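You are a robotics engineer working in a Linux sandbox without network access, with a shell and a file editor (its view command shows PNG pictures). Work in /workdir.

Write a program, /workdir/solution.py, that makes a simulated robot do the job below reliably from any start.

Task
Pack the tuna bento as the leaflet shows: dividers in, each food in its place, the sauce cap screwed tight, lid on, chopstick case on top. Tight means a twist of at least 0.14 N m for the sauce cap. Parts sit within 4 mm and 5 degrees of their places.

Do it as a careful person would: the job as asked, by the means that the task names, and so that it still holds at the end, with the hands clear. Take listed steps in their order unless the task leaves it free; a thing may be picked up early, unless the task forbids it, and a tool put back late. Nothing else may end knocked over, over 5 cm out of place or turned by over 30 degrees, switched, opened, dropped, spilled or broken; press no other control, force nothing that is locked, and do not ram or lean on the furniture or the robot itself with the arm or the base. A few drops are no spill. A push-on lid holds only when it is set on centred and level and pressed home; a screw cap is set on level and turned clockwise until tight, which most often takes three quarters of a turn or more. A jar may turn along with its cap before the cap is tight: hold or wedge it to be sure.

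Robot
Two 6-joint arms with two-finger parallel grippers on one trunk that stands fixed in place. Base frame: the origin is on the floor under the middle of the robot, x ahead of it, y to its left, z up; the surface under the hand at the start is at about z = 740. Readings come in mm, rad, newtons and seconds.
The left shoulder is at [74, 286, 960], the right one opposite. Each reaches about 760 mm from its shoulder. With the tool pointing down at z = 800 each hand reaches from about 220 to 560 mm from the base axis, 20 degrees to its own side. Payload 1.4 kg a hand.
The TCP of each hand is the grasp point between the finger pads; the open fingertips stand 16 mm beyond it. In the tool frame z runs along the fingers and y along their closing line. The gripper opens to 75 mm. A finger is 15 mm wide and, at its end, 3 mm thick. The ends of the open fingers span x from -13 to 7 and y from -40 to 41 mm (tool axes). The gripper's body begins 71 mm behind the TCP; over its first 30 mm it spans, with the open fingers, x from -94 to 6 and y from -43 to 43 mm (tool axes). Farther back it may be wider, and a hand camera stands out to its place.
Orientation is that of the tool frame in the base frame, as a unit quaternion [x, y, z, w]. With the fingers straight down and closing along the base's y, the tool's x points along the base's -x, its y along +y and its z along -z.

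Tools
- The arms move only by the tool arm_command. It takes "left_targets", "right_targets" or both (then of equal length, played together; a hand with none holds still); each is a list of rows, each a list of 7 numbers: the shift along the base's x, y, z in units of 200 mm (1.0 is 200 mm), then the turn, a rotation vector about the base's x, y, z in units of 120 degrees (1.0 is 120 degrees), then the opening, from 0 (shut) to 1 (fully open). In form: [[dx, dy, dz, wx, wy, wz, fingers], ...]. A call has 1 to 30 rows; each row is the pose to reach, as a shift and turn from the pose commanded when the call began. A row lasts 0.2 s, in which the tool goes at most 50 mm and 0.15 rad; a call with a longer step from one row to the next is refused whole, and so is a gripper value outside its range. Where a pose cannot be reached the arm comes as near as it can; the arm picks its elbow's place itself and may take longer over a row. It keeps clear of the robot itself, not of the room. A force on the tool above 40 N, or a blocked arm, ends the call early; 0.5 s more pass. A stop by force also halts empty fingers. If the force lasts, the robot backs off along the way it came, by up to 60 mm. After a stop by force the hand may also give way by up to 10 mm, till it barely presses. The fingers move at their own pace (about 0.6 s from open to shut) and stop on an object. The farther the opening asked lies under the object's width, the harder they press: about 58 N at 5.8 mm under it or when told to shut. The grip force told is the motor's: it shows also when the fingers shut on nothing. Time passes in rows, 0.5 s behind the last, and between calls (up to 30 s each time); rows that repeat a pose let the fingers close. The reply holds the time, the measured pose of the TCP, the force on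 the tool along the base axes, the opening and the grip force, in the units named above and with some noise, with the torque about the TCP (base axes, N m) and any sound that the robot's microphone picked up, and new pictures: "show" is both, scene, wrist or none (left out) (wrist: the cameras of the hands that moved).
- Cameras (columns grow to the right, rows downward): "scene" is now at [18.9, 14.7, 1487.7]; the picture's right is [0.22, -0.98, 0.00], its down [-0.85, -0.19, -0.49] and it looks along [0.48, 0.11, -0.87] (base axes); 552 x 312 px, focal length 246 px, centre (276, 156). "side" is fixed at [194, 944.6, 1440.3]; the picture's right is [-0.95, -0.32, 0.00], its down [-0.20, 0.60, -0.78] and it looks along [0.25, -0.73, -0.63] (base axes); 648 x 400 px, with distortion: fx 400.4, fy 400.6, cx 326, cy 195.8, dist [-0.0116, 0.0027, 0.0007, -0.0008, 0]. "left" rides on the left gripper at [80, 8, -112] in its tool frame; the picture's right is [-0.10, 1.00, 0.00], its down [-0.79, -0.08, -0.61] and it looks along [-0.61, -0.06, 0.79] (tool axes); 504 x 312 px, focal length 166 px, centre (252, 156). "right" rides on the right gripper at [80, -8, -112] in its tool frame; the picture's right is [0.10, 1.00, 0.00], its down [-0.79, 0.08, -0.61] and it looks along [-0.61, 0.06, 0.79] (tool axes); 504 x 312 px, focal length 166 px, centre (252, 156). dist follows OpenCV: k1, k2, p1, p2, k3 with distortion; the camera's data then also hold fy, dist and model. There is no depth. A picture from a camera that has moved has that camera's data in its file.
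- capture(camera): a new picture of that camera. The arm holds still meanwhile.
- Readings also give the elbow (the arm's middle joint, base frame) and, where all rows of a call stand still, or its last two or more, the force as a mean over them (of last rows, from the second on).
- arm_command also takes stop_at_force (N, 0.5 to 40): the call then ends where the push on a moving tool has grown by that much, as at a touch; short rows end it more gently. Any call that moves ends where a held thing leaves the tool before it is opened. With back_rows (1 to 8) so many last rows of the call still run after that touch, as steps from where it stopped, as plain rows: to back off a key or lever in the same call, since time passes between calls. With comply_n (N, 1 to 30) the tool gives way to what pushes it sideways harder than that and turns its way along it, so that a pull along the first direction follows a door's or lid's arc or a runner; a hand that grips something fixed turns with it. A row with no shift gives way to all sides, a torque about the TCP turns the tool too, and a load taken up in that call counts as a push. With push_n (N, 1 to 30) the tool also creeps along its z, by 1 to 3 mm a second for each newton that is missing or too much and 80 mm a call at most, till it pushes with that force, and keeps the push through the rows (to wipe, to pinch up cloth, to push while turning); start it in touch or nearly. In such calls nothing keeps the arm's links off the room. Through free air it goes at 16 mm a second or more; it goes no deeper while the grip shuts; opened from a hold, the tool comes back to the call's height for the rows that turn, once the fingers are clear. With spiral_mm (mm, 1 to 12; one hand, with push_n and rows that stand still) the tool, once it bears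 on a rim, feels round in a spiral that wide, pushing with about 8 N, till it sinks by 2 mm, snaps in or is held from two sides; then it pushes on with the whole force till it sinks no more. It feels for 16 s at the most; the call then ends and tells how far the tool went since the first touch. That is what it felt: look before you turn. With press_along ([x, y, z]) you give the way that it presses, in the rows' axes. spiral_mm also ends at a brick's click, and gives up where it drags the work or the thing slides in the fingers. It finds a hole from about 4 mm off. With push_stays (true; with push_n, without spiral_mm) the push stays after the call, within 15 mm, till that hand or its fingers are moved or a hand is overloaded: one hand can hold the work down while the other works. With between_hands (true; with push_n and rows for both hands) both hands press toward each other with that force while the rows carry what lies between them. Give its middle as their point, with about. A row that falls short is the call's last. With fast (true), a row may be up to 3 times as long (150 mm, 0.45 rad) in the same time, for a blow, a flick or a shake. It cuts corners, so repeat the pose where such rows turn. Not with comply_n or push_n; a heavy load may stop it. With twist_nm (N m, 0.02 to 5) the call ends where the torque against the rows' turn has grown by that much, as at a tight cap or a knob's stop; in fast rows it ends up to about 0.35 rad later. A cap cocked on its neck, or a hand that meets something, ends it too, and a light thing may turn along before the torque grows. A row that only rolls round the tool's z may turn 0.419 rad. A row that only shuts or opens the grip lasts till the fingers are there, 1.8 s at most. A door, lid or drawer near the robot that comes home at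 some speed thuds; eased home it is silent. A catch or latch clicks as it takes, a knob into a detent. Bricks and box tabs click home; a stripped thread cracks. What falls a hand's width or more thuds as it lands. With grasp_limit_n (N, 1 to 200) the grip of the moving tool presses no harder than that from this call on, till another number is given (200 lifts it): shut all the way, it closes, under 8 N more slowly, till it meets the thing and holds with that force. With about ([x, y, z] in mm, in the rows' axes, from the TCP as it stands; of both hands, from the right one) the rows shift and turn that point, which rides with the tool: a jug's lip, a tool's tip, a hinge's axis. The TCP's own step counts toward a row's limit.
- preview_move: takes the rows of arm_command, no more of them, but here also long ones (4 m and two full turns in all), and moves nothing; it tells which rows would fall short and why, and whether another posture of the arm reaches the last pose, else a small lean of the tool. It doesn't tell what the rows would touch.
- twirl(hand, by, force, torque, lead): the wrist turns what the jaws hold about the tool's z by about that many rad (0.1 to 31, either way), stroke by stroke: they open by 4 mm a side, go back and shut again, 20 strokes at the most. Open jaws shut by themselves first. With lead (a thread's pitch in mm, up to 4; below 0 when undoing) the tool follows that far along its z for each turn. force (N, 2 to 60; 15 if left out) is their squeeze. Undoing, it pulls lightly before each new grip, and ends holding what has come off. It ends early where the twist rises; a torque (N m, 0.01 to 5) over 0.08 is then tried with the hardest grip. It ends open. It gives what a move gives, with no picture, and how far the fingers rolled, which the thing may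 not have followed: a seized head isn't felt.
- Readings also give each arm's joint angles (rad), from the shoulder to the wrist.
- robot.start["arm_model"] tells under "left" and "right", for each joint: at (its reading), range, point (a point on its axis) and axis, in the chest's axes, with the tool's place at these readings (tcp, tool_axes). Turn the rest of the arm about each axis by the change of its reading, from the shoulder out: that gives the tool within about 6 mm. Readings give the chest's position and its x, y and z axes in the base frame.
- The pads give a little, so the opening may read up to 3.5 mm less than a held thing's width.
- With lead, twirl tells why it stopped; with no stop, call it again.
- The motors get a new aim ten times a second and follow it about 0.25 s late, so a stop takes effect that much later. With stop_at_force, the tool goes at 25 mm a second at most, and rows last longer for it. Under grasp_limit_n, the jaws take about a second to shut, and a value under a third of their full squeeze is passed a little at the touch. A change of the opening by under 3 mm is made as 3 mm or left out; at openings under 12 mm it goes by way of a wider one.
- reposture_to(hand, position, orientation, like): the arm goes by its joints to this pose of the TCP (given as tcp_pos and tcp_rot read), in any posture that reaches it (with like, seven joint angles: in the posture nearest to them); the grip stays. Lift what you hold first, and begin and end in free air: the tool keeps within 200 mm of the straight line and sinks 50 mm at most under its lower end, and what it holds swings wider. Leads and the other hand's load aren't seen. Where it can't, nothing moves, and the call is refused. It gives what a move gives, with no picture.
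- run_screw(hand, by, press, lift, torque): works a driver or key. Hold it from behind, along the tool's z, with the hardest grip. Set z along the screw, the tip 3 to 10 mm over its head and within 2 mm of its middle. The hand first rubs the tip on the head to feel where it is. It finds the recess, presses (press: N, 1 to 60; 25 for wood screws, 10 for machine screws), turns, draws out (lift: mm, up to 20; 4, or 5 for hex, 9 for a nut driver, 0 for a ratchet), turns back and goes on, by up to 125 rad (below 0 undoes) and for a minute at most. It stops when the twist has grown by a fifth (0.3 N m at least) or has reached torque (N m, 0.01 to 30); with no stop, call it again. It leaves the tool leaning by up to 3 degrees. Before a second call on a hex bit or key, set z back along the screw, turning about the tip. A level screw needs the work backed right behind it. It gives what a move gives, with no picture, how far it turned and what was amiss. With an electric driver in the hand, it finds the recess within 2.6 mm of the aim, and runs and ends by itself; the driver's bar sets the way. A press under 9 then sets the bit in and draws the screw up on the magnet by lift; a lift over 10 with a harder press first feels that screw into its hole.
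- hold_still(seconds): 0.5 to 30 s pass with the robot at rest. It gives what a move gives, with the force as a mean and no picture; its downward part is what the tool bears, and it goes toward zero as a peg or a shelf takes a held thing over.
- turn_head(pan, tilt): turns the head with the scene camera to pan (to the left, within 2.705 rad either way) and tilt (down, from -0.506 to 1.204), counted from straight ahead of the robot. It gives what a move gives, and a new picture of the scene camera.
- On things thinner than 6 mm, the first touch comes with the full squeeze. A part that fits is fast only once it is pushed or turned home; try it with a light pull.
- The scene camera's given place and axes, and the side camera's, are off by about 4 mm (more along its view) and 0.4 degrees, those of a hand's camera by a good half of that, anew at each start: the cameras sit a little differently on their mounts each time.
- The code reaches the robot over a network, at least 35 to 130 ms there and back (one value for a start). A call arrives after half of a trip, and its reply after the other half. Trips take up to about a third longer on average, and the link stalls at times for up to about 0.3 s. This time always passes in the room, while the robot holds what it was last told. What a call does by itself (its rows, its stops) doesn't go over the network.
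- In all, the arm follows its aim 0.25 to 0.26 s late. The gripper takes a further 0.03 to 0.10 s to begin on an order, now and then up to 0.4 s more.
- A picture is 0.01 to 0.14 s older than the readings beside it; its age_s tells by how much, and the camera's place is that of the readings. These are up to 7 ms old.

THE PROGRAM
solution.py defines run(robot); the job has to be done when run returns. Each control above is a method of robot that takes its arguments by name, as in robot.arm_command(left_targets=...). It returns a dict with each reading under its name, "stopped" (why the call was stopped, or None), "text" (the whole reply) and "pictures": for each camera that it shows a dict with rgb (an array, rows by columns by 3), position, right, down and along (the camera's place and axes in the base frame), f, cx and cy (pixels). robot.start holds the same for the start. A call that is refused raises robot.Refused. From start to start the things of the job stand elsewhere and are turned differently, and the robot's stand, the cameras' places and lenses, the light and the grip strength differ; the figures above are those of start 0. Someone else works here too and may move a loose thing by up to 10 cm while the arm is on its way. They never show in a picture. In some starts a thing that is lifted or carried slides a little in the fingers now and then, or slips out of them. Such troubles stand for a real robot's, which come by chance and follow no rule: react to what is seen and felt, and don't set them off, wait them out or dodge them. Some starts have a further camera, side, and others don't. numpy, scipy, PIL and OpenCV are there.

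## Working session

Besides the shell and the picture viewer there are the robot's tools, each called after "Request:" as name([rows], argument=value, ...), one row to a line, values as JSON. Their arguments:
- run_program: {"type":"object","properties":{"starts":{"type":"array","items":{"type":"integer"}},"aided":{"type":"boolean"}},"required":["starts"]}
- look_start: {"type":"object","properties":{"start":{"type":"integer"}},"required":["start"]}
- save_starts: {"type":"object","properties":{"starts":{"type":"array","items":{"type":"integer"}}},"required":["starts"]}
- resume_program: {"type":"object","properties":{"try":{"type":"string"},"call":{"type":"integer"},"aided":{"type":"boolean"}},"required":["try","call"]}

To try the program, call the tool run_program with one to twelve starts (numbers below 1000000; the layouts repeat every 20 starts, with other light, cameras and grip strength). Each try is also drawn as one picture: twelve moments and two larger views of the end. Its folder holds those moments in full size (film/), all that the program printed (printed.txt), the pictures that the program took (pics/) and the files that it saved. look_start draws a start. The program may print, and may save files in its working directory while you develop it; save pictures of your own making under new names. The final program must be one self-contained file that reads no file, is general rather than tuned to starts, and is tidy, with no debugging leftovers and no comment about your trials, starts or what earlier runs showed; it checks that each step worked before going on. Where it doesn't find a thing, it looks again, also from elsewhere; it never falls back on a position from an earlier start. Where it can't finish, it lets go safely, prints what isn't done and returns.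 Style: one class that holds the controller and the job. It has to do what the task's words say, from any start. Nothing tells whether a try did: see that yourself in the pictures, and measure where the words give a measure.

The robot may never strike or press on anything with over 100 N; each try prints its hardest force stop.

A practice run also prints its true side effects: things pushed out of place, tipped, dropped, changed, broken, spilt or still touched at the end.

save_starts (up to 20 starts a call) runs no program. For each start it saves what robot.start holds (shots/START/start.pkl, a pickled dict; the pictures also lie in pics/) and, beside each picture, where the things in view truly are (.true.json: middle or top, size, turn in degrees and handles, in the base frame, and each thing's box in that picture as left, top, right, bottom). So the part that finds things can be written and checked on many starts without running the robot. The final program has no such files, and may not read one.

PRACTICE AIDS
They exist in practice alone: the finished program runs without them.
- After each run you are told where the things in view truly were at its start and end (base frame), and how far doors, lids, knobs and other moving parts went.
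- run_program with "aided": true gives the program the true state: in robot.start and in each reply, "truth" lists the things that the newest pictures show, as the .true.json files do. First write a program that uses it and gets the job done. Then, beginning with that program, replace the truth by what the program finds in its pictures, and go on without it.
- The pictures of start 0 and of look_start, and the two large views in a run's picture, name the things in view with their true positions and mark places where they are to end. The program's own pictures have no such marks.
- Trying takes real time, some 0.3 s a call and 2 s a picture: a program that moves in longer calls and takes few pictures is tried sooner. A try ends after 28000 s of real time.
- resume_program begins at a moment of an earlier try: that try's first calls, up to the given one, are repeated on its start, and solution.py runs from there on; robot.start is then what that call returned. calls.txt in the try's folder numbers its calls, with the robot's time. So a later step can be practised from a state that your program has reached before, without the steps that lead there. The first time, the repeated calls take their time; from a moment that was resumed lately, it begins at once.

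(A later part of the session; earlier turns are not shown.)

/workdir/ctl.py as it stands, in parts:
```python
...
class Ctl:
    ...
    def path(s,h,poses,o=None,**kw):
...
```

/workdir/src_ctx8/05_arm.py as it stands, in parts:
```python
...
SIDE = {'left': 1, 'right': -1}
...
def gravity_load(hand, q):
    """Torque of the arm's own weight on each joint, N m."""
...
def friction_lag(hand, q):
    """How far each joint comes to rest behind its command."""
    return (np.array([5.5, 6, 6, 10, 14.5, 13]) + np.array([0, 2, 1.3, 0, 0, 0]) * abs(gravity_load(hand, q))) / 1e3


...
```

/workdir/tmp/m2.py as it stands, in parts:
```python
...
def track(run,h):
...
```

```bash
cd /workdir && cat src/40_job.py; cat harness.py; cat exp/j1.py exp/j2.py; cat build.sh lg.sh
```

```text
    # ------------------------------------------------------------ putting things in their places

    def sits(self, thing):
        if thing.holder != 'box' or thing.doubtful:
            return False
        off = inv(thing.place) @ thing.pose
        turned = abs(wrap(yaw_of(off), thing.shape.period)) if thing.shape.period else 0
        return norm(off[:2, 3]) < 2.7 and abs(off[2, 3]) < 2.5 and max(tilt_of(off), turned) < 3.5 * DEG

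    def leeway(self, thing, goal, reach, heights):
        """The goal, shifted along the box by up to this much to where the thing has most room on its way down."""
        steps = np.linspace(-reach, reach, 17)
        poses = self.where(self.box) @ shift(steps, 0, np.array(heights)[:, None]) @ goal
        room = distances(carry(poses, corner_points(thing.shape)), self.solids([thing], floor=False)).min((0, 2))
        return shift(steps[np.argmax(np.minimum(room, 5) - 0.1 * abs(steps))]) @ goal

    def come_over(self, thing, goal, up):
        """Brings the load to this height over its goal in the box, and aims it there."""
        self.reach('left', self.over('left', goal, 'box', max(up + 10, 62)))
        view = self.look_at_load('left', [self.box])
        self.look_round(view, (self.where(self.box) @ goal)[:3, 3], [thing])
        self.approach('left', self.over('left', goal, 'box', up))
        self.aim('left', lambda: self.over('left', goal, 'box', up), [self.box, thing])

    def lay_in(self, thing, goal):
        """Sets a food, a cup or the pot on the floor of the box."""
        entry = self.leeway(thing, goal, 8, [8, 25, 42])
        self.come_over(thing, entry, 38)
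        goal = self.leeway(thing, goal, 1.0, [8])
        self.approach('left', self.over('left', self.leeway(thing, goal, 8, [8, 25]), 'box', 3.5), 35)
        self.aim('left', lambda: self.over('left', goal, 'box', 3.5), [self.box, thing])
        self.approach('left', self.over('left', goal, 'box', -0.5), 15)
        self.release('left', goal, 'box', 1.5)
        self.look('left', [self.box, thing])

    def offsets(self, thing, goal):
        """How far each corner of the load is from where it would be at the goal, along the goal's axes."""
        self.look_at_load('left', [self.box])
        corners = corner_points(thing.shape)
        return carry(inv(self.where(self.box) @ goal) @ self.where(thing), corners) - corners

    def work_in(self, thing, goal, heights, slop):
        """Lowers a close fit through these heights over its goal, and feels for the way in if it catches on an edge."""
        for up in heights:
            self.approach('left', self.over('left', goal, 'box', up), 25)
            if self.offsets(thing, goal)[:, 2].max() > max(up, 0) + slop:
                self.play('left', [self.arms['left'].command] * 3, push_n=10, spiral_mm=4, press_along=[0, 0, -1])
                self.loosen(self.box, 1.5, 0, 0, 0.015)
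                if self.offsets(thing, goal)[:, 2].max() > slop:
                    raise RuntimeError(f'the {thing.kind} does not go in')
                return

    def slot_in(self, divider, goal):
        if self.camouflaged(divider):
            self.reach('left', self.arms['left'].lifted)
            self.look_at_load('left')
        self.come_over(divider, goal, 52)
        self.approach('left', self.over('left', goal, 'box', 38), 25)
        self.aim('left', lambda: self.over('left', goal, 'box', 38), [self.box], FINE * [0.8, 0.6, 1, 1, 0.6, 0.4])
        self.work_in(divider, goal, (24, 8, -6), 5)
        self.approach('left', self.over('left', goal, 'box', 0), 25)
        if abs(self.offsets(divider, goal)[:, 1]).max() > 4.5:
            raise RuntimeError(f'the {divider.kind} stands beside its slot')
        self.release('left', goal, 'box', 1)
        self.assume(divider, self.where(self.box) @ goal, np.diag(FINE**2) / 4, 'box')

    def press_on(self, lid, goal):
        self.come_over(lid, goal, 11)
        self.aim('left', lambda: self.over('left', goal, 'box', 11), [self.box, lid], FINE * [0.5, 0.5, 1, 0.5, 0.4, 0.3])
        self.work_in(lid, goal, [-10], 3.5)
        self.approach('left', self.over('left', goal, 'box', -48), 30)
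        self.approach('left', self.over('left', goal, 'box', 0), 50)
        self.release('left', goal, 'box', 1)
        self.look('left', [self.box, lid])

    def lay_on(self, case, goal):
        self.come_over(case, goal, 17)
        self.work_in(case, goal, [-2], 4)
        self.release('left', goal, 'box', 1)
        self.look('left', [self.box, case])

    # ------------------------------------------------------------ the sauce cap

    def stroke(self, goal):
        """The cap's poses, clockwise, through the longest turn that the wrist can make at this goal."""
        goals = shift(*goal[:3, 3]) @ turn(2, np.arange(0, 2 * np.pi, 0.1))
        tools = self.over('left', goals, 'box', 0)
        easy = self.awkwardness('left', tools) < 1.2
        return goals[easy][np.argsort(-inverse('left', tools[easy])[:, 5])]

    def screw_on(self, cap, goal):
        """Turns the cap down on its thread, pressing so that the pot doesn't turn along too soon."""
        arm, turned = self.arms['left'], 0
        self.come_over(cap, self.stroke(goal)[0], 20)
        arc = self.stroke(shift(z=19.3) @ self.pot.pose)
        self.aim('left', lambda: self.over('left', arc[0], 'box', 5), [self.box, cap])
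        while True:
            self.approach('left', self.over('left', arc[0], 'box', -30), 40)
            self.follow('left', self.joints_for('left', self.over('left', arc, 'box', -30)))
            self.approach('left', self.over('left', arc[-1], 'box', -3))
            turned += 0.1 * len(arc)
            if turned > 8.5:
                break
            self.look_at_load('left', [self.box])
            arc = self.stroke(shift(*(inv(self.where(self.box)) @ self.where(cap))[:2, 3], arc[0, 2, 3]))
            hold, arm.hold = arm.hold, 0
            self.fingers('left', 49)
            self.follow('left', self.joints_for('left', self.over('left', arc[::-1], 'box', 14)))
            self.approach('left', self.over('left', arc[0], 'box', -2))
            self.settle('left', self.over('left', arc[0], 'box', -2), FINE * [1, 1, 1.5, 1, 1, 5])
            arm.hold = hold
            self.fingers('left', 0)
        self.release('left', shift(z=-4) @ arc[-1], 'box', 2)

    def reshape_pot(self, kind):
        """The pot counts as one thing with its cap while that is on it."""
        pot = self.pot
        rise = shift(z=SHAPES[kind].half[2] - pot.shape.half[2])
        pot.kind, pot.shape, pot.pose, pot.place = kind, SHAPES[kind], pot.pose @ rise, pot.place @ rise

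    def close_pot(self):
        """One step towards having the cap on the pot's thread; True once it is."""
        cap, pot = self.cap, self.pot
        if self.advance(pot, self.lay_in):
            cap.place = shift(z=19.3) @ pot.pose
            if self.fetch(cap) is not None:
                self.screw_on(cap, cap.place)
                self.look('left', [self.box, cap])
                pose, cap.pose, cap.holder = self.where(cap), None, None
                self.reshape_pot('closed pot')
                pose = shift(*pose[:2, 3], self.where(pot)[2, 3])
                self.assume(pot, pose, self.spread(pot, pose, 1, 1, 0.02, 0), 'box')
        return pot.kind == 'closed pot'

    def tighten(self):
        """Lifts the pot by its cap; the right hand holds it while the left one twists.  True once the cap is tight."""
        pot, showing = self.pot, forward('left', SHOWING)
        if self.fetch(pot) is None:
            return False
        self.reach('left', showing)
        self.look_at_load('left')
        axis = shift(z=-7) @ twist(np.r_[0, 0, 0, untwist(inv(pot.pose))[3:]])
        body = self.where(pot) @ axis
        grip = lambda back: self.where(pot) @ axis @ turn(2, -0.9) @ turn(1, -np.pi / 2) @ shift(2.5, 0, -8 - back)
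        turned = lambda angle: body @ turn(2, angle) @ inv(axis) @ inv(pot.pose)
        self.approach('left', turned(-0.8))
        self.travel('right', self.joints_for('right', grip(130)), 62)
        try:
            for back in (60, 30, 0):
                self.approach('right', grip(back))
                self.aim('right', lambda: grip(back), [pot], FINE * (1.3 + back / 30), 2)
            return self.twist_tight(turned)
        finally:
            self.fingers('right', 62)
            self.slide('right', self.tool('right') @ shift(z=-130), 90)

    def twist_tight(self, turned):
        stops = 0
        for _ in range(14):
            if not 30 < self.fingers('right', 0, grasp_limit_n=30) < 37.5:
                raise RuntimeError('the right hand does not find the pot under the cap')
            start = untwist(inv(turned(0)) @ self.tool('left'))[5]
            path = self.joints_for('left', turned(np.arange(start + 0.02, 0.1, 0.02)[:28]))
            stopped = not self.follow('left', path, twist_nm=TIGHT)
            now = untwist(inv(turned(0)) @ self.tool('left'))[5]
            stops = stops + 1 if stopped and (not stops or now - start < 0.2) else int(stopped)
            if stops == 2:
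                return True
            if now > -0.3:
                self.fingers('right', 50)
                self.approach('left', turned(-0.8))
        return False

    # ------------------------------------------------------------ getting things within reach

    def stage(self, thing):
        """Stands a small thing where the left hand can take it: upright if that can be done, else as it lies."""
        lying = resting_frame(thing.shape, self.where(thing))[:3, 2]
        for up, rough in ((np.array([0, 0, 1.0]), False), (lying, True)):
            goals = self.stands(thing, up)
            ways = [way for way in (self.plan(hand, thing, goals, rough, 14 if rough else 7) for hand in SIDE) if way]
            if ways:
                way = min(ways, key=lambda way: way.cost)
                self.pick(thing, way)
                way = self.plan(way.hand, thing, self.stands(thing, up)) or way
                return self.set_down(way.hand, way.goal)
        thing.doubtful = thing.holder not in SIDE
        raise RuntimeError(f'no hand can take the {thing.kind}')

    def shove_aside(self, thing, goals):
        """Carries a large thing to one of the goals."""
        way = self.plan('left', thing, goals, True)
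        if way is None:
            thing.doubtful = thing.holder not in SIDE
            raise RuntimeError(f'the {thing.kind} cannot be moved')
        self.pick(thing, way)
        self.set_down('left', (self.plan('left', thing, goals) or way).goal)

    def place_box(self):
        """One step towards having the box where the left hand reaches all of it; True once it is there."""
        self.clear_doubts([self.box, self.lid, self.case])
        poses = self.flat_poses(self.box, np.arange(-150, 360, 15))
        poses = np.r_[[self.where(self.box)], poses[norm(poses[:, :2, 3] - [60, 300], axis=1) < 470]]
        points = self.footprint(self.box, poses)
        movable = [self.lid, self.case]
        room = distances(points, self.solids([self.box] + movable, floor=False)).min(1)
        in_way = np.array([distances(points, [(self.where(thing), thing.shape.half, 0)]).min(1) < 14 for thing in movable])
        costs = self.box_costs(poses) + (self.beyond_board(points).max(1) + 5).clip(0) / 12
        costs[0] -= 1.2 if self.box.holder is None else -np.inf
        costs[1:] += (np.where(room > 22, (35 - room).clip(0) / 15, np.inf) + [1.0, 0.6] @ in_way)[1:]
        best = costs.argmin()
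        if best and in_way[:, best].any():
            thing = self.held('left') or movable[in_way[:, best].argmax()]
            self.shove_aside(thing, self.sidings(thing, poses[best]))
        elif best:
            good = (costs < costs[best] + 0.5) & ~in_way.any(0) & (np.arange(len(poses)) > 0)
            goals = np.r_[poses[good], poses[good] @ turn(2, np.pi)], 3 * np.tile(costs[good] - costs[best], 2)
            self.shove_aside(self.box, lambda grip: goals)
        return not best

    def face_fan(self):
        """Turns the box's frame so that its front is the wall with the gold fan."""
        x, z = grid(np.r_[-12:13:4, -60:-39:4, 40:61:4], np.arange(-2, 11, 3))
        towards = np.sign((inv(self.box.pose) @ [60, 300, 0, 1])[1])
        points = carry(self.box.pose, np.c_[x, np.full(len(x), 88.5 * towards), z])
        tools, shows = self.outlooks('left', points, (810, 930), 30000)
        eyes = (tools @ CAMERA_MOUNT['left'])[:, :3, 3]
        rays = eyes - points.mean(0)
        worth = shows.all(1) * towards * (rays @ self.box.pose[:3, 1]) / norm(rays, axis=1)**2
        for k in np.argsort(-worth)[:min(60, (worth > 0).sum())]:
            clear = self.clearance(tools[k], self.bulk('left', 75)) > 20
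            if clear and not hidden(eyes[k], points, self.blocks(without=[self.box])).any():
                self.reach('left', tools[k], 75)
                view = self.look('left', [self.box])
                pixels = project(view, carry(inv(self.camera(view)), points))
                if look_up(view, pixels)[1].mean() > 0.9:
                    gold = cv2.remap(view.colour, *pixels.T[:, None].astype(np.float32), cv2.INTER_LINEAR)[0, :, 1]
                    fan = np.median(gold[abs(x) < 20]) - np.median(gold[abs(x) > 20]) > 25
                    self.front = turn(2, np.pi * (fan == (towards > 0)))
                    return True
        return False

    # ------------------------------------------------------------ the job

    def clear_doubts(self, needed):
        for thing in needed:
            self.locate(thing)
        for thing in self.known():
            if thing.doubtful:
                with suppress(RuntimeError):
                    self.locate(thing, far=False)

    def fetch(self, thing):
        """Takes the thing with the left hand, fit for its place; or else brings it nearer and returns None."""
        for other in self.known([thing]):
            if other.holder in SIDE:
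                self.stage(other)
        self.clear_doubts([self.box, thing])
        way = self.plan('left', thing, self.seats(thing), not thing.shape.small, 5 if thing.shape.small else np.inf)
        if way is not None:
            self.pick(thing, way)
            return inv(self.where(self.box)) @ (self.plan('left', thing, self.seats(thing)) or way).goal
        if not thing.shape.small:
            thing.doubtful = thing.holder not in SIDE
            raise RuntimeError(f'the {thing.kind} cannot be taken to its place')
        return self.stage(thing)

    def advance(self, thing, fit):
        """One step that takes the thing nearer to its place; True once it is there."""
        self.clear_doubts([self.box, thing])
        if not self.sits(thing):
            goal = self.fetch(thing)
            if goal is not None:
                fit(thing, goal)
        return self.sits(thing)

    def attempt(self, name, step, *arguments):
        """Repeats a step until it reports success, backing off after each setback."""
        for _ in range(10):
            try:
                if step(*arguments):
                    return
            except RuntimeError as setback:
                print(f'{name}: {setback}')
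                self.back_off()
        raise RuntimeError(f'{name} did not succeed')

    def back_off(self):
        for hand in SIDE:
            if self.tool(hand)[2, 3] < BOARD_Z + 85:
                with suppress(RuntimeError):
                    self.withdraw(hand)

    def pack(self, kind, fit):
        """Puts all things of a kind in their places, the nearest first."""
        for x, y, yaw in PLACES[kind]:
            free = [thing for thing in self.things if thing.kind == kind and thing.place is None]
            thing = max(free, key=lambda thing: -1e3 if thing.pose is None else self.where(thing)[1, 3] - self.where(thing)[0, 3])
            thing.place = self.front @ shift(x, y, FLOOR_Z + thing.shape.half[2]) @ turn(2, yaw * DEG)
            self.attempt(f'placing a {kind}', self.advance, thing, fit)

# ======== dev harness
import sys, pickle, time, traceback
np.set_printoptions(precision=1, suppress=True, linewidth=170)
NAME={'bento box':'box','seared tuna slice':'tuna','omelette slice':'omelette','cucumber roll':'roll','bento lid':'lid'}
U=np.array([1,1,1,1/DEG,1/DEG,1/DEG])
def tpose(t): return shift(*t['centre'])@turn(2,t['yaw']*DEG)
class Tap:
    def __init__(s,robot): s._r=robot; s.start=robot.start; s.Refused=robot.Refused; s.n=0; s.t=robot.start.get('t',0); s.last=dict(robot.start); s.f=open('calls.pkl','wb'); s.packer=None
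    def __getattr__(s,name):
        def call(**kw):
            s.n+=1
            try: r=getattr(s._r,name)(**kw)
            except s.Refused as e: print(f'[{s.n}] REFUSED',name,str(e)[:200]); raise
            s.last.update({k:v for k,v in r.items() if k!='pictures'}); s.t=r.get('t',s.t); s.pics=r.get('pictures')
            odd={k:v for k,v in r.items() if 'out of reach' in k or 'sound' in k or 'hear' in k or (k=='stopped' and v)}
            if 'push_n' in kw: odd=r['text'].split('chest')[-1][-400:]
            if odd: print(f'[{s.n}] t={s.t}',name,str(odd)[:400])
            pickle.dump((s.n,name,kw,{k:v for k,v in r.items() if k not in('pictures','truth')}),s.f); s.f.flush()
            return r
        return call
class Dev(BentoPacker):
    def __init__(s,robot):
        s.obs=open('obs.pkl','wb'); s.quiet=False; s.t0=time.time(); super().__init__(Tap(robot))
    def say(s,*a): print(f'[{s.robot.n}] t={s.robot.t:.0f}',*a)
    def truth(s,kind): return [t for t in s.robot.last.get('truth',[]) if NAME.get(t['name'],t['name'])==kind]
    def of(s,kind): return [t for t in s.things if t.kind==kind]
    def from_truth(s):
        for kind in set(KINDS):
            for th,t in zip(s.of(kind),sorted(s.truth(kind),key=lambda t:-t['centre'][0])):
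                P=tpose(t); flat=t['tilt']==0; s.assume(th,P,s.spread(th,P,4,.6 if flat else 3,.005 if flat else .03 if t['tilt']<5 else .3,.03))
        s.set_room(shift(*s.of('long divider')[0].pose[:3,3]))
    def view_of(s,camera,picture):
        v=super().view_of(camera,picture); v.n=s.robot.n; v.camera=camera; v.width=s.arms[camera].width if camera in s.arms else 0; v.gains=np.median(s.gains.get(camera,[np.ones(3)])[-9:],0); return v
    def observe(s,view,thing,*a,**k):
        rows=np.r_[:78,thing.rows]; M0,J=s.expect(view,thing); cov=J@s.cov[np.ix_(rows,rows)]@J.T; blocks=s.blocks(s.camera(view),[thing])
        ok=super().observe(view,thing,*a,**k); M1,_=s.expect(view,thing)
        pickle.dump(dict(n=view.n,hand=view.hand,width=view.width,gains=view.gains,kind=thing.kind,held=thing.holder,stats=s.stats[:2],M0=M0,M1=M1,cov=cov,ok=ok,blocks=blocks,cam=s.camera(view)),s.obs); s.obs.flush()
        if not(s.quiet and ok): s.say(' see',thing.kind,thing.holder or '',untwist(inv(M0)@M1)*U if ok else 'FAILED %.2f %.2f'%s.stats[:2])
        return ok
    def layout(s):
        T=pickle.load(open('/workdir/tmp/truths.pkl','rb')); box=lambda L:np.array([t['centre'] for t in L if t['name']=='bento box'][0])
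        return min(range(20),key=lambda n:norm(box(T[n])-box(s.robot.start['truth'])))
    def force(s,hand='left'): return np.array(s.robot.last.get(hand+'_mean force',s.robot.last[hand+'_ft_force']))
    def save(s,name):
        pickle.dump({k:v for k,v in vars(s).items() if k not in('robot','obs','t0')},open(name+'.state','wb')); s.say('state saved',name); open(name+'.stamp','w').write(repr((s.robot.t,list(s.robot.last['left_tcp_pos']))))
    def load(s,path):
        d=pickle.load(open(path,'rb')); vars(s).update(d)
        for t in s.things: t.shape=SHAPES[t.kind]; vars(t).setdefault("heading",np.zeros(3))
    def pick(s,th,way):
        if th.holder!=way.hand:
            g=way.grip; T=s.where(th)@g.pose; a=untwist(inv(g.pose)@g.held)[3:]/DEG
            s.say('PICK',th.kind,way.hand,s.where(th)[:3,3],'tilt %.0f tool tilt %.0f askew %.0f open %.0f/%.0f cost %.1f/%.1f'%(tilt_of(s.where(th))/DEG,tilt_of(T@FLIP)/DEG,norm(a),g.opening,g.width,g.cost,way.cost),'->',way.goal[:3,3],'yaw %.0f tilt %.0f'%(yaw_of(way.goal)/DEG,tilt_of(way.goal)/DEG))
        return super().pick(th,way)
    def true_off(s,th):
        T=s.truth(th.kind); B=s.truth('box')
        if not T or not B or th.place is None: return ''
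        B=tpose(B[0]); B=B@turn(2,np.pi*(B[:3,0]@s.where(s.box)[:3,0]<0)); t=min(T,key=lambda t:norm(t['centre']-(B@th.place)[:3,3])); d=inv(th.place)@inv(B)@tpose(t)
        return 'true %s yaw %.0f tilt %.0f'%(d[:3,3].round(0),wrap(yaw_of(d),np.pi)/DEG*bool(th.shape.period),t['tilt'])
    def sits(s,th):
        ok=super().sits(th)
        if th.holder=='box' and not th.doubtful and getattr(s,'_sat',0)!=s.robot.n:
            s._sat=s.robot.n; d=inv(th.place)@th.pose; s.say('SITS' if ok else 'OFF',th.kind,d[:3,3],'yaw %.1f tilt %.1f'%(wrap(yaw_of(d),np.pi)/DEG*bool(th.shape.period),tilt_of(d)/DEG),s.true_off(th))
        return ok
    def grasp(s,h,th,g):
        m=s.miss(h,s.where(th)@g.pose)*U
        try: super().grasp(h,th,g)
        finally: s.say(' grasp miss',m,'width',s.arms[h].width,'force',s.robot.last.get(h+'_grip_force'))
    def offsets(s,th,goal):
        h=super().offsets(th,goal); s.say(' height %.1f'%h[:,2].max(),untwist(inv(s.where(s.box)@goal)@s.where(th))*U,s.force()); return h
    def back_off(s):
        s.setbacks=getattr(s,'setbacks',0)+1; s.say('setback',s.setbacks)
        if s.setbacks>LIMIT: raise KeyError('too many setbacks')
        super().back_off()
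    def table_views(s,count):
        s.sweeps=getattr(s,'sweeps',0)+1; s.say('table views')
        if s.sweeps>LIMIT+1: raise KeyError('too many sweeps')
        return super().table_views(count)
    def look_for(s,th,p,r,c):
        s.merits=[]; n=s.robot.n; ok=super().look_for(th,p,r,c); s.say(' look for',th.kind,p,r,'from',n,'ok' if ok else 'FAILED',*['%.2f'%m for m in sorted(s.merits)[:-4:-1]],'' if th.pose is None else 'tilt %.0f'%(tilt_of(s.where(th))/DEG)); return ok
    def noted(s,thing,each,found):
        if not s.quiet: s.say(' noted',thing.kind,each.pose[:3,3],'tilt %.0f share %.2f outline %.2f merit %.0f'%(tilt_of(each.pose)/DEG,each.share,each.outline,each.merit))
    def error(s,th):
        T=[t for t in s.robot.last.get('truth',[]) if NAME.get(t['name'],t['name'])==th.kind] or [t for t in s.robot.start.get('truth',[]) if NAME.get(t['name'],t['name'])==th.kind]
        if th.pose is None: return th.kind+' MISSING'
        if not T: return ''
        P=s.where(th); t=min(T,key=lambda t:norm(t['centre']-P[:3,3])); d=P[:3,3]-t['centre']; tl=tilt_of(P)/DEG; dy=abs(wrap(yaw_of(P)-t['yaw']*DEG,np.pi))/DEG*bool(th.shape.period)
        return f"{th.kind} off {norm(d[:2]):.0f} dz {d[2]:.0f} tilt {tl:.0f}/{t['tilt']:.0f} yaw {dy:.0f}" if norm(d[:2])>20 or abs(tl-t['tilt'])>8 or(dy>8 and tl<45) else ''
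MOCK=False; LIMIT=2
def phases(s):
    def pack(*kinds): return lambda:[s.pack(k,s.slot_in if 'divider' in k else s.lay_in) for k in kinds]
    def top(th,place,fit): th.place=place; s.attempt(th.kind,s.advance,th,fit)
    return dict(survey=s.survey,box=lambda:s.attempt('box',s.place_box),dividers=pack('long divider','short divider'),fan=lambda:s.attempt('fan',s.face_fan),
        tuna=pack('tuna'),omelette=pack('omelette'),rice=pack('rice ball'),cups=pack('ginger cup','bean cup'),rolls=pack('roll'),pot=pack('pot'),
        cap=lambda:s.attempt('cap',s.close_pot),tight=lambda:(s.attempt('tight',s.tighten),s.attempt('back',s.advance,s.pot,s.lay_in)),
        lid=lambda:top(s.lid,LID_PLACE,s.press_on),case=lambda:top(s.case,CASE_PLACE,s.lay_on))
def go(s,*names):
    for name in names or phases(s):
        s.say('=====',name); s.setbacks=s.sweeps=0; phases(s)[name](); s.save(name); s.done=name
def resume(s):
    import glob
    for f in sorted(glob.glob('/workdir/runs/*/*.stamp'))[::-1]:
        if open(f).read()==repr((s.robot.start['t'],list(s.robot.start['left_tcp_pos']))):
            s.load(f[:-5]+'state'); s.quiet=True; s.say('loaded',f); N=list(phases(s)); name=f.split('/')[-1][:-6]
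            return N[N.index(name)+1:] if name in N else N
    return list(phases(s))
def run(robot):
    import contextlib
    s=Dev(robot); s.done=''; err=''
    with open('log.txt','w',buffering=1) as f, contextlib.redirect_stdout(sys.stdout if MOCK else f):
        try: experiment(s)
        except Exception: print(traceback.format_exc()); err=traceback.format_exc().splitlines()[-1]
    s.say('done',s.done,err,'real',round(time.time()-s.t0),'cpu',round(time.process_time()))
def experiment(s):
    s.quiet=True; go(s,*resume(s))
def experiment(s):
    s.quiet=True; todo=resume(s); n=s.layout() if 'survey' in todo else -1
    if n in (12,16,18): todo=['survey','box','fan','pot','cap','tight','lid','case']
    if n in (0,5,6): todo=['survey','box','fan','rice','omelette','cups','rolls','tuna']
    go(s,*todo)
#!/bin/bash
# ./build.sh            -> final solution.py ; ./build.sh exp/NAME.py -> solution.py with dev harness
cd /workdir; cat src/[0-8]*.py > lib.py
if [ -z "$1" ]; then cat lib.py src/90_run.py > solution.py
elif [ "$1" != lib ]; then (echo "import os; os.environ['OMP_NUM_THREADS']=os.environ['OPENBLAS_NUM_THREADS']='1'"; cat lib.py harness.py "$1") > solution.py; fi
#!/bin/bash
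# lg.sh RUN_START PHASE [lines] : log from that phase on
r=runs/${1/_/_start}; echo "--- $1"; sed -n "/===== $2/,\$p" $r/log.txt | grep -v '^  \|^Trace\|^$\|^During\|state saved' | sed 's/ t=[0-9.]*//; s/  */ /g' | cut -c1-230 | head -${3:-60}
```

```bash
cd /workdir && cat tmp/ed.py tmp/m3.py; cat mock.py | head -120; ls runs | tail -20; ls tmp
```

```text
import os; os.chdir('/workdir')
def sub(path, old, new):
    s=open(path).read(); assert old in s, (path, old[:60]); open(path,'w').write(s.replace(old,new,1))
def between(path, a, b, new):
    s=open(path).read(); i=s.index(a); j=s.index(b,i) if b else len(s); open(path,'w').write(s[:i]+new+s[j:])
import sys; sys.path.insert(0,'tmp')
from m2 import *
np.set_printoptions(precision=1)
for run in ('029_start0','029_start5','029_start12','029_start16','027_start1','027_start4'):
    last=None; R=[]
    for n,k,rows,c,q,t in track('runs/'+run,'left'):
        if k=='arm':
            if last is not None and 4<=rows<=10:
                d=(forward('left',q)-forward('left',last))[:3,3]
                if d[2]<-8 and norm(d[:2])<12: R.append(np.r_[(c-q)*1e3,(q-last)*1e3,friction_lag('left',q)*1e3,(forward('left',q)-forward('left',c))[2,3]])
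            last=q
    R=np.array(R); print(run,len(R),'z above cmd %.1f+-%.1f'%(R[:,18].mean(),R[:,18].std()))
    for j in (1,2,3):
        s=''
        for sg in (1,-1):
            m=R[:,6+j]*sg>8
            if m.sum()>2: s+=' | dir %+d n=%d lag %.1f+-%.1f model %.1f move %.0f'%(sg,m.sum(),(R[m,j]*sg).mean(),R[m,j].std(),R[m,12+j].mean(),abs(R[m,6+j]).mean())
        print('  j',j,s)
"""kinematic mock: python mock.py START...  (runs solution.py with vision stubbed)"""
import os,sys,pickle,json,time; os.environ['OMP_NUM_THREADS']=os.environ['OPENBLAS_NUM_THREADS']='1'
sys.path.insert(0,'/workdir'); os.makedirs('/workdir/tmp/mock',exist_ok=True); os.chdir('/workdir/tmp/mock')
import solution as S; from solution import *
class Mock:
    class Refused(Exception): pass
    def __init__(s,n):
        s.start=pickle.load(open(f'/workdir/shots/{n}/start.pkl','rb')); s.t=0; s.n=n
        s.start['truth']=pickle.load(open('/workdir/tmp/truths.pkl','rb'))[n]
        p=S.BentoPacker(SimpleNamespace(start=s.start)); s.cmd={h:a.q.copy() for h,a in p.arms.items()}; s.q={h:q.copy() for h,q in s.cmd.items()}; s.w={h:75. for h in SIDE}; s.want=0
    def reply(s):
        r=dict(t=s.t,stopped=None,pictures={})
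        for h,q in s.q.items():
            k=SIDE[h]; r[h+'_joint angles']=[-k*q[0],q[1],0,q[2],q[3],k*q[4]+np.pi/2,k*q[5]]; r[h+'_tcp_pos']=forward(h,q)[:3,3]; r[h+'_width']=s.w[h]; r[h+'_ft_force']=[0,0,0]; r[h+'_torque']=[0,0,0]
        return r
    def reposture_to(s,hand,position,orientation):
        T=shift(*position); T[:3,:3]=Rotation.from_quat(orientation).as_matrix(); s.cmd[hand]=inverse(hand,T); s.t+=.8; return s.reply()
    def arm_command(s,**kw):
        for h in SIDE:
            rows=np.array(kw.get(h+'_targets',[]))
            if len(rows):
                T0=forward(h,s.cmd[h]); prev=T0; s.t+=.2*len(rows)+.6
                for r in rows:
                    T=twist(np.r_[0,0,0,r[3:6]*120*DEG])@T0; T[:3,3]=T0[:3,3]+r[:3]*200; d=untwist(inv(prev)@T); prev=T
                    assert norm(d[:3])<=50 and norm(d[3:])<=.15,d
                    q=s.cmd[h]=inverse(h,T); lag=friction_lag(h,q); s.q[h]=np.clip(s.q[h],q-lag,q+lag)
                    assert joint_margin(q)>-.03,('out of reach',h,q)
                s.w[h]=r[6]*75 or s.want
        return s.reply()
    def capture(s,camera): s.t+=.3; return dict(pictures={camera:None})
    def turn_head(s,**k): return s.reply()
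    def twirl(s,**k): return s.reply()
    def hold_still(s,**k): return s.reply()
S.MOCK=True
S.Dev.view_of=lambda s,c,p:SimpleNamespace(hand=c,q=s.arms[c].q,slack=s.arms[c].slack,n=0)
S.Dev.observe=lambda s,v,t,*a,**k:True
S.Dev.shown=lambda s,v,t:0
def look_for(s,thing,*a): thing.doubtful=False; return True
S.Dev.look_for=look_for
_f=S.Dev.face_fan
S.Dev.face_fan=lambda s:True
_g=S.Dev.grasp
def grasp(s,hand,thing,grip): s.robot._r.want=min(grip.width,37 if 'closed' in thing.kind else 99); return _g(s,hand,thing,grip)
S.Dev.grasp=grasp
def survey(s):
    n=s.robot._r.n; arms=s.arms; s.load(f'/workdir/runs/{"023" if n<10 else "024"}_start{n}/survey.state'); s.arms=arms
    for a in arms.values(): a.margin=15
    for h in SIDE: s.arms[h].errors[:]=0
    T=s.robot.start['truth']; off=s.dividers[0].pose[:3,3]-[t for t in T if t['name']=='long divider'][0]['centre']; off[2]=0
    for th in s.things[1:3]+s.things[6:]:
        if th.pose is None: th.pose=shift(430,-300,767.8)@turn(1,np.pi/2)
        th.pose=shift(*-off)@th.pose; th.tumbled=False
    keep={id(t):t.pose for t in s.things}; s.from_truth(); s.set_room(s.dividers[0].pose@turn(2,np.pi/2))
    s.pot.pose=shift(*s.pot.pose[:2,3],767.8 if n in(11,18) else 764.5)@turn(1,np.pi/2*(n in(11,18)))
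    for th in s.things[6:17]:
        t=min(s.truth(th.kind),key=lambda t:norm(t['centre']-th.pose[:3,3])); b=s.beyond_board(th.pose[:3,3]); out=unit(s.beyond_board(th.pose[:3,3]+np.eye(3))-b)
        if t['tilt']==90 and th.kind=='rice ball': continue
        if t['tilt']==90 and th.kind=='tuna': th.pose=th.pose@turn(1,np.pi/2)
        elif t['tilt']: th.pose[:3,:3]=Rotation.from_rotvec(t['tilt']*DEG*np.cross([0,0,1],out)).as_matrix()@th.pose[:3,:3]
    for h in SIDE: s.park(h)
S.Dev.survey=survey
if __name__=='__main__':
    for n in sys.argv[1:]:
        t0=time.time(); m=Mock(int(n)); print('== start',n); S.run(m); print(f'   sim {m.t:.0f} s, cpu {time.time()-t0:.0f} s')
027_start0
027_start1
027_start12
027_start4
027_start5
027_start7
028_start1
028_start10
028_start11
028_start16
028_start18
028_start19
028_start4
028_start6
029_start0
029_start12
029_start16
029_start18
029_start5
029_start6
all0.png
all10.png
armerr.py
armfit.py
b.png
b1.py
b2.py
b3.py
b4.py
boxfit.pkl
boxfit.py
c.png
c1.py
calfit.py
calres.py
cases.pkl
colfit.py
colours.py
crops.py
crops2.py
d.png
d1.py
d2.py
e1.py
e2.py
e3.py
e4.py
ed.py
f1.py
findpc.py
fitleaf.py
g1.py
heads.py
l1.py
l2.py
lag.py
leafposes.pkl
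lid2.py
lid3.py
lidv.py
m1.py
m2.py
m3.py
mkviews.py
mock
near.pkl
o.txt
o0.txt
o1.py
o1.txt
ob.py
off.py
panel3.png
panel4.png
panel5.png
panel6.png
panel7.png
panel8.png
plan_leaf.py
potcap.pkl
px.npy
rp.py
s1.py
s2.py
show.py
sr.py
sr2.py
st.py
st2.py
summ.txt
t1.py
t2.py
t3.py
t4.py
t5.py
t6.py
t7.py
t8.py
t9.py
top.py
track.py
truths.pkl
u1.py
u2.py
u3.py
u4.py
u5.py
u6.py
v1.py
v2.py
v3.py
views.pkl
w1.py
```

```bash
cd /workdir; cat tmp/v1.py tmp/v2.py
```

```text
"""v1.py RUN:N[:kind] ... -> observation overlays (raw | overlay)"""
from ob import *
ims=[]; raw='-r' in sys.argv; crop=next((int(a[2:]) for a in sys.argv if a[:2]=='-c'),None); k=next((int(a[2:]) for a in sys.argv if a[:2]=='-k'),1)
for a in sys.argv[1:]:
    if a[0]=='-': continue
    r,n,*kind=a.split(':'); run=rundir(r.replace('_','_start')) if not os.path.exists('runs/'+r.replace('_','_start')) else 'runs/'+r.replace('_','_start')
    O=[o for o in stream(run+'/obs.pkl') if o['n']==int(n) and(not kind or kind[0] in o['kind'])]
    if not O: print('none',a); O=[o for o in stream(run+'/obs.pkl') if o['n']<=int(n)]
    ims.append(show(run,O[-1],k,crop,() if raw else('M0','M1')))
w=max(1,1600//ims[0].shape[1])
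while len(ims)%w and len(ims)>w: ims.append(ims[0]*0)
cv2.imwrite('tmp/a.png',np.vstack([np.hstack(ims[j:j+w]) for j in range(0,len(ims),w)])[...,::-1])
"""v2.py RUN FROM TO [cam] -> all pictures of that call range"""
from ob import *
run=rundir(sys.argv[1].replace('_','_start')) if not os.path.exists('runs/'+sys.argv[1].replace('_','_start')) else 'runs/'+sys.argv[1].replace('_','_start'); ims=[]
for cam in sys.argv[4:] or ['left']:
    for n,f in sorted(files(run,cam).items()):
        if int(sys.argv[2])<=n<=int(sys.argv[3]): im=cv2.imread(f)[...,::-1].copy(); cv2.putText(im,str(n),(3,14),0,.5,(255,255,0),1); ims.append(im)
mgrid(ims[:12],min(3,len(ims)))
```

```bash
cd /workdir && cat > tmp/m4.py <<'EOF'
import sys; sys.path.insert(0,'tmp')
from m2 import *
np.set_printoptions(precision=1)
A=[]
for run in ('029_start0','029_start5','029_start12','029_start16','029_start18','029_start6','027_start1','027_start4','027_start0','027_start7'):
  for hand in SIDE:
    last=None
    for n,k,rows,c,q,t in track('runs/'+run,hand):
        if k=='arm':
            if last is not None and 4<=rows<=30: A.append(np.r_[(c-q)*1e3,(q-last)*1e3,friction_lag(hand,q)*1e3,abs(gravity_load(hand,q)),rows,q[2]])
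            last=q
A=np.array(A); A=A[A[:,25]>0.66]
for j in range(6):
    s=''
    for sg in (1,-1):
        for lo,hi in ((10,60),(60,250),(250,3000)):
            m=(A[:,6+j]*sg>lo)&(A[:,6+j]*sg<hi)&(A[:,j]*sg>0)
            if m.sum()>4: s+=' |%+d %d n=%d %.1f+-%.1f (%.1f)'%(sg,lo,m.sum(),np.median(A[m,j]*sg),1.48*np.median(abs(A[m,j]-np.median(A[m,j]))),A[m,12+j].mean())
    print('j',j,s)
EOF
python tmp/m4.py
```

```text
j 0  |+1 10 n=76 7.3+-2.5 (5.5) |+1 60 n=104 6.3+-3.1 (5.5) |+1 250 n=263 5.8+-3.3 (5.5) |-1 10 n=55 7.3+-2.6 (5.5) |-1 60 n=82 6.8+-2.5 (5.5) |-1 250 n=234 5.5+-3.4 (5.5)
j 1  |+1 10 n=341 22.2+-4.7 (26.7) |+1 60 n=252 20.4+-5.2 (24.4) |+1 250 n=213 21.0+-5.9 (25.4) |-1 10 n=113 32.6+-6.7 (27.2) |-1 60 n=259 31.2+-6.6 (24.4) |-1 250 n=199 16.8+-11.1 (15.9)
j 2  |+1 10 n=363 12.6+-4.8 (11.8) |+1 60 n=154 11.2+-5.2 (12.2) |+1 250 n=230 14.6+-4.7 (12.2) |-1 10 n=96 18.3+-7.1 (12.0) |-1 60 n=267 20.1+-5.4 (12.2) |-1 250 n=215 18.6+-8.0 (12.4)
j 3  |+1 10 n=63 12.4+-6.2 (10.0) |+1 60 n=317 13.3+-4.5 (10.0) |+1 250 n=170 14.0+-4.6 (10.0) |-1 10 n=232 13.6+-6.6 (10.0) |-1 60 n=438 12.7+-4.6 (10.0) |-1 250 n=177 14.3+-6.2 (10.0)
j 4  |+1 10 n=147 12.2+-4.5 (14.5) |+1 60 n=133 12.7+-4.4 (14.5) |+1 250 n=168 17.0+-4.5 (14.5) |-1 10 n=157 13.0+-4.4 (14.5) |-1 60 n=138 13.5+-4.0 (14.5) |-1 250 n=158 16.1+-5.2 (14.5)
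j 5  |+1 10 n=63 12.1+-4.2 (13.0) |+1 60 n=69 12.2+-3.1 (13.0) |+1 250 n=291 13.7+-3.7 (13.0) |-1 10 n=107 12.5+-3.0 (13.0) |-1 60 n=73 12.4+-3.1 (13.0) |-1 250 n=297 13.6+-3.8 (13.0)
```

```bash
cd /workdir && sed -e 's/4<=rows<=30/rows==3/; s/((10,60),(60,250),(250,3000))/((2,6),(6,15),(15,60))/' tmp/m4.py > tmp/m5.py && python tmp/m5.py
```

```text
j 0  |+1 2 n=124 6.3+-3.6 (5.5) |+1 6 n=42 6.9+-1.7 (5.5) |+1 15 n=10 5.4+-3.3 (5.5) |-1 2 n=95 6.9+-2.3 (5.5) |-1 6 n=24 7.7+-1.8 (5.5) |-1 15 n=7 6.1+-1.2 (5.5)
j 1  |+1 2 n=160 21.2+-4.8 (27.7) |+1 6 n=42 21.2+-5.4 (28.7) |+1 15 n=42 21.4+-7.8 (27.5) |-1 2 n=246 31.9+-3.6 (26.6) |-1 6 n=78 31.8+-4.6 (26.6) |-1 15 n=6 29.6+-5.3 (30.2)
j 2  |+1 2 n=183 9.4+-4.1 (11.8) |+1 6 n=45 8.3+-5.2 (11.9) |+1 15 n=12 5.7+-7.0 (12.4) |-1 2 n=107 16.5+-9.5 (12.3) |-1 6 n=77 16.9+-7.6 (12.3) |-1 15 n=59 13.6+-6.3 (12.3)
j 3  |+1 2 n=130 13.1+-5.4 (10.0) |+1 6 n=142 11.2+-4.6 (10.0) |+1 15 n=45 9.1+-5.1 (10.0) |-1 2 n=273 12.8+-6.2 (10.0) |-1 6 n=173 11.7+-5.4 (10.0) |-1 15 n=43 12.1+-10.4 (10.0)
j 4  |+1 2 n=194 15.7+-6.0 (14.5) |+1 6 n=172 13.1+-4.0 (14.5) |+1 15 n=53 12.0+-5.8 (14.5) |-1 2 n=182 14.0+-4.3 (14.5) |-1 6 n=171 13.2+-3.2 (14.5) |-1 15 n=57 13.7+-6.1 (14.5)
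j 5  |+1 2 n=227 13.8+-3.0 (13.0) |+1 6 n=126 11.9+-2.6 (13.0) |+1 15 n=16 11.9+-3.4 (13.0) |-1 2 n=231 14.0+-3.0 (13.0) |-1 6 n=135 12.5+-3.1 (13.0) |-1 15 n=30 13.8+-4.1 (13.0)
```

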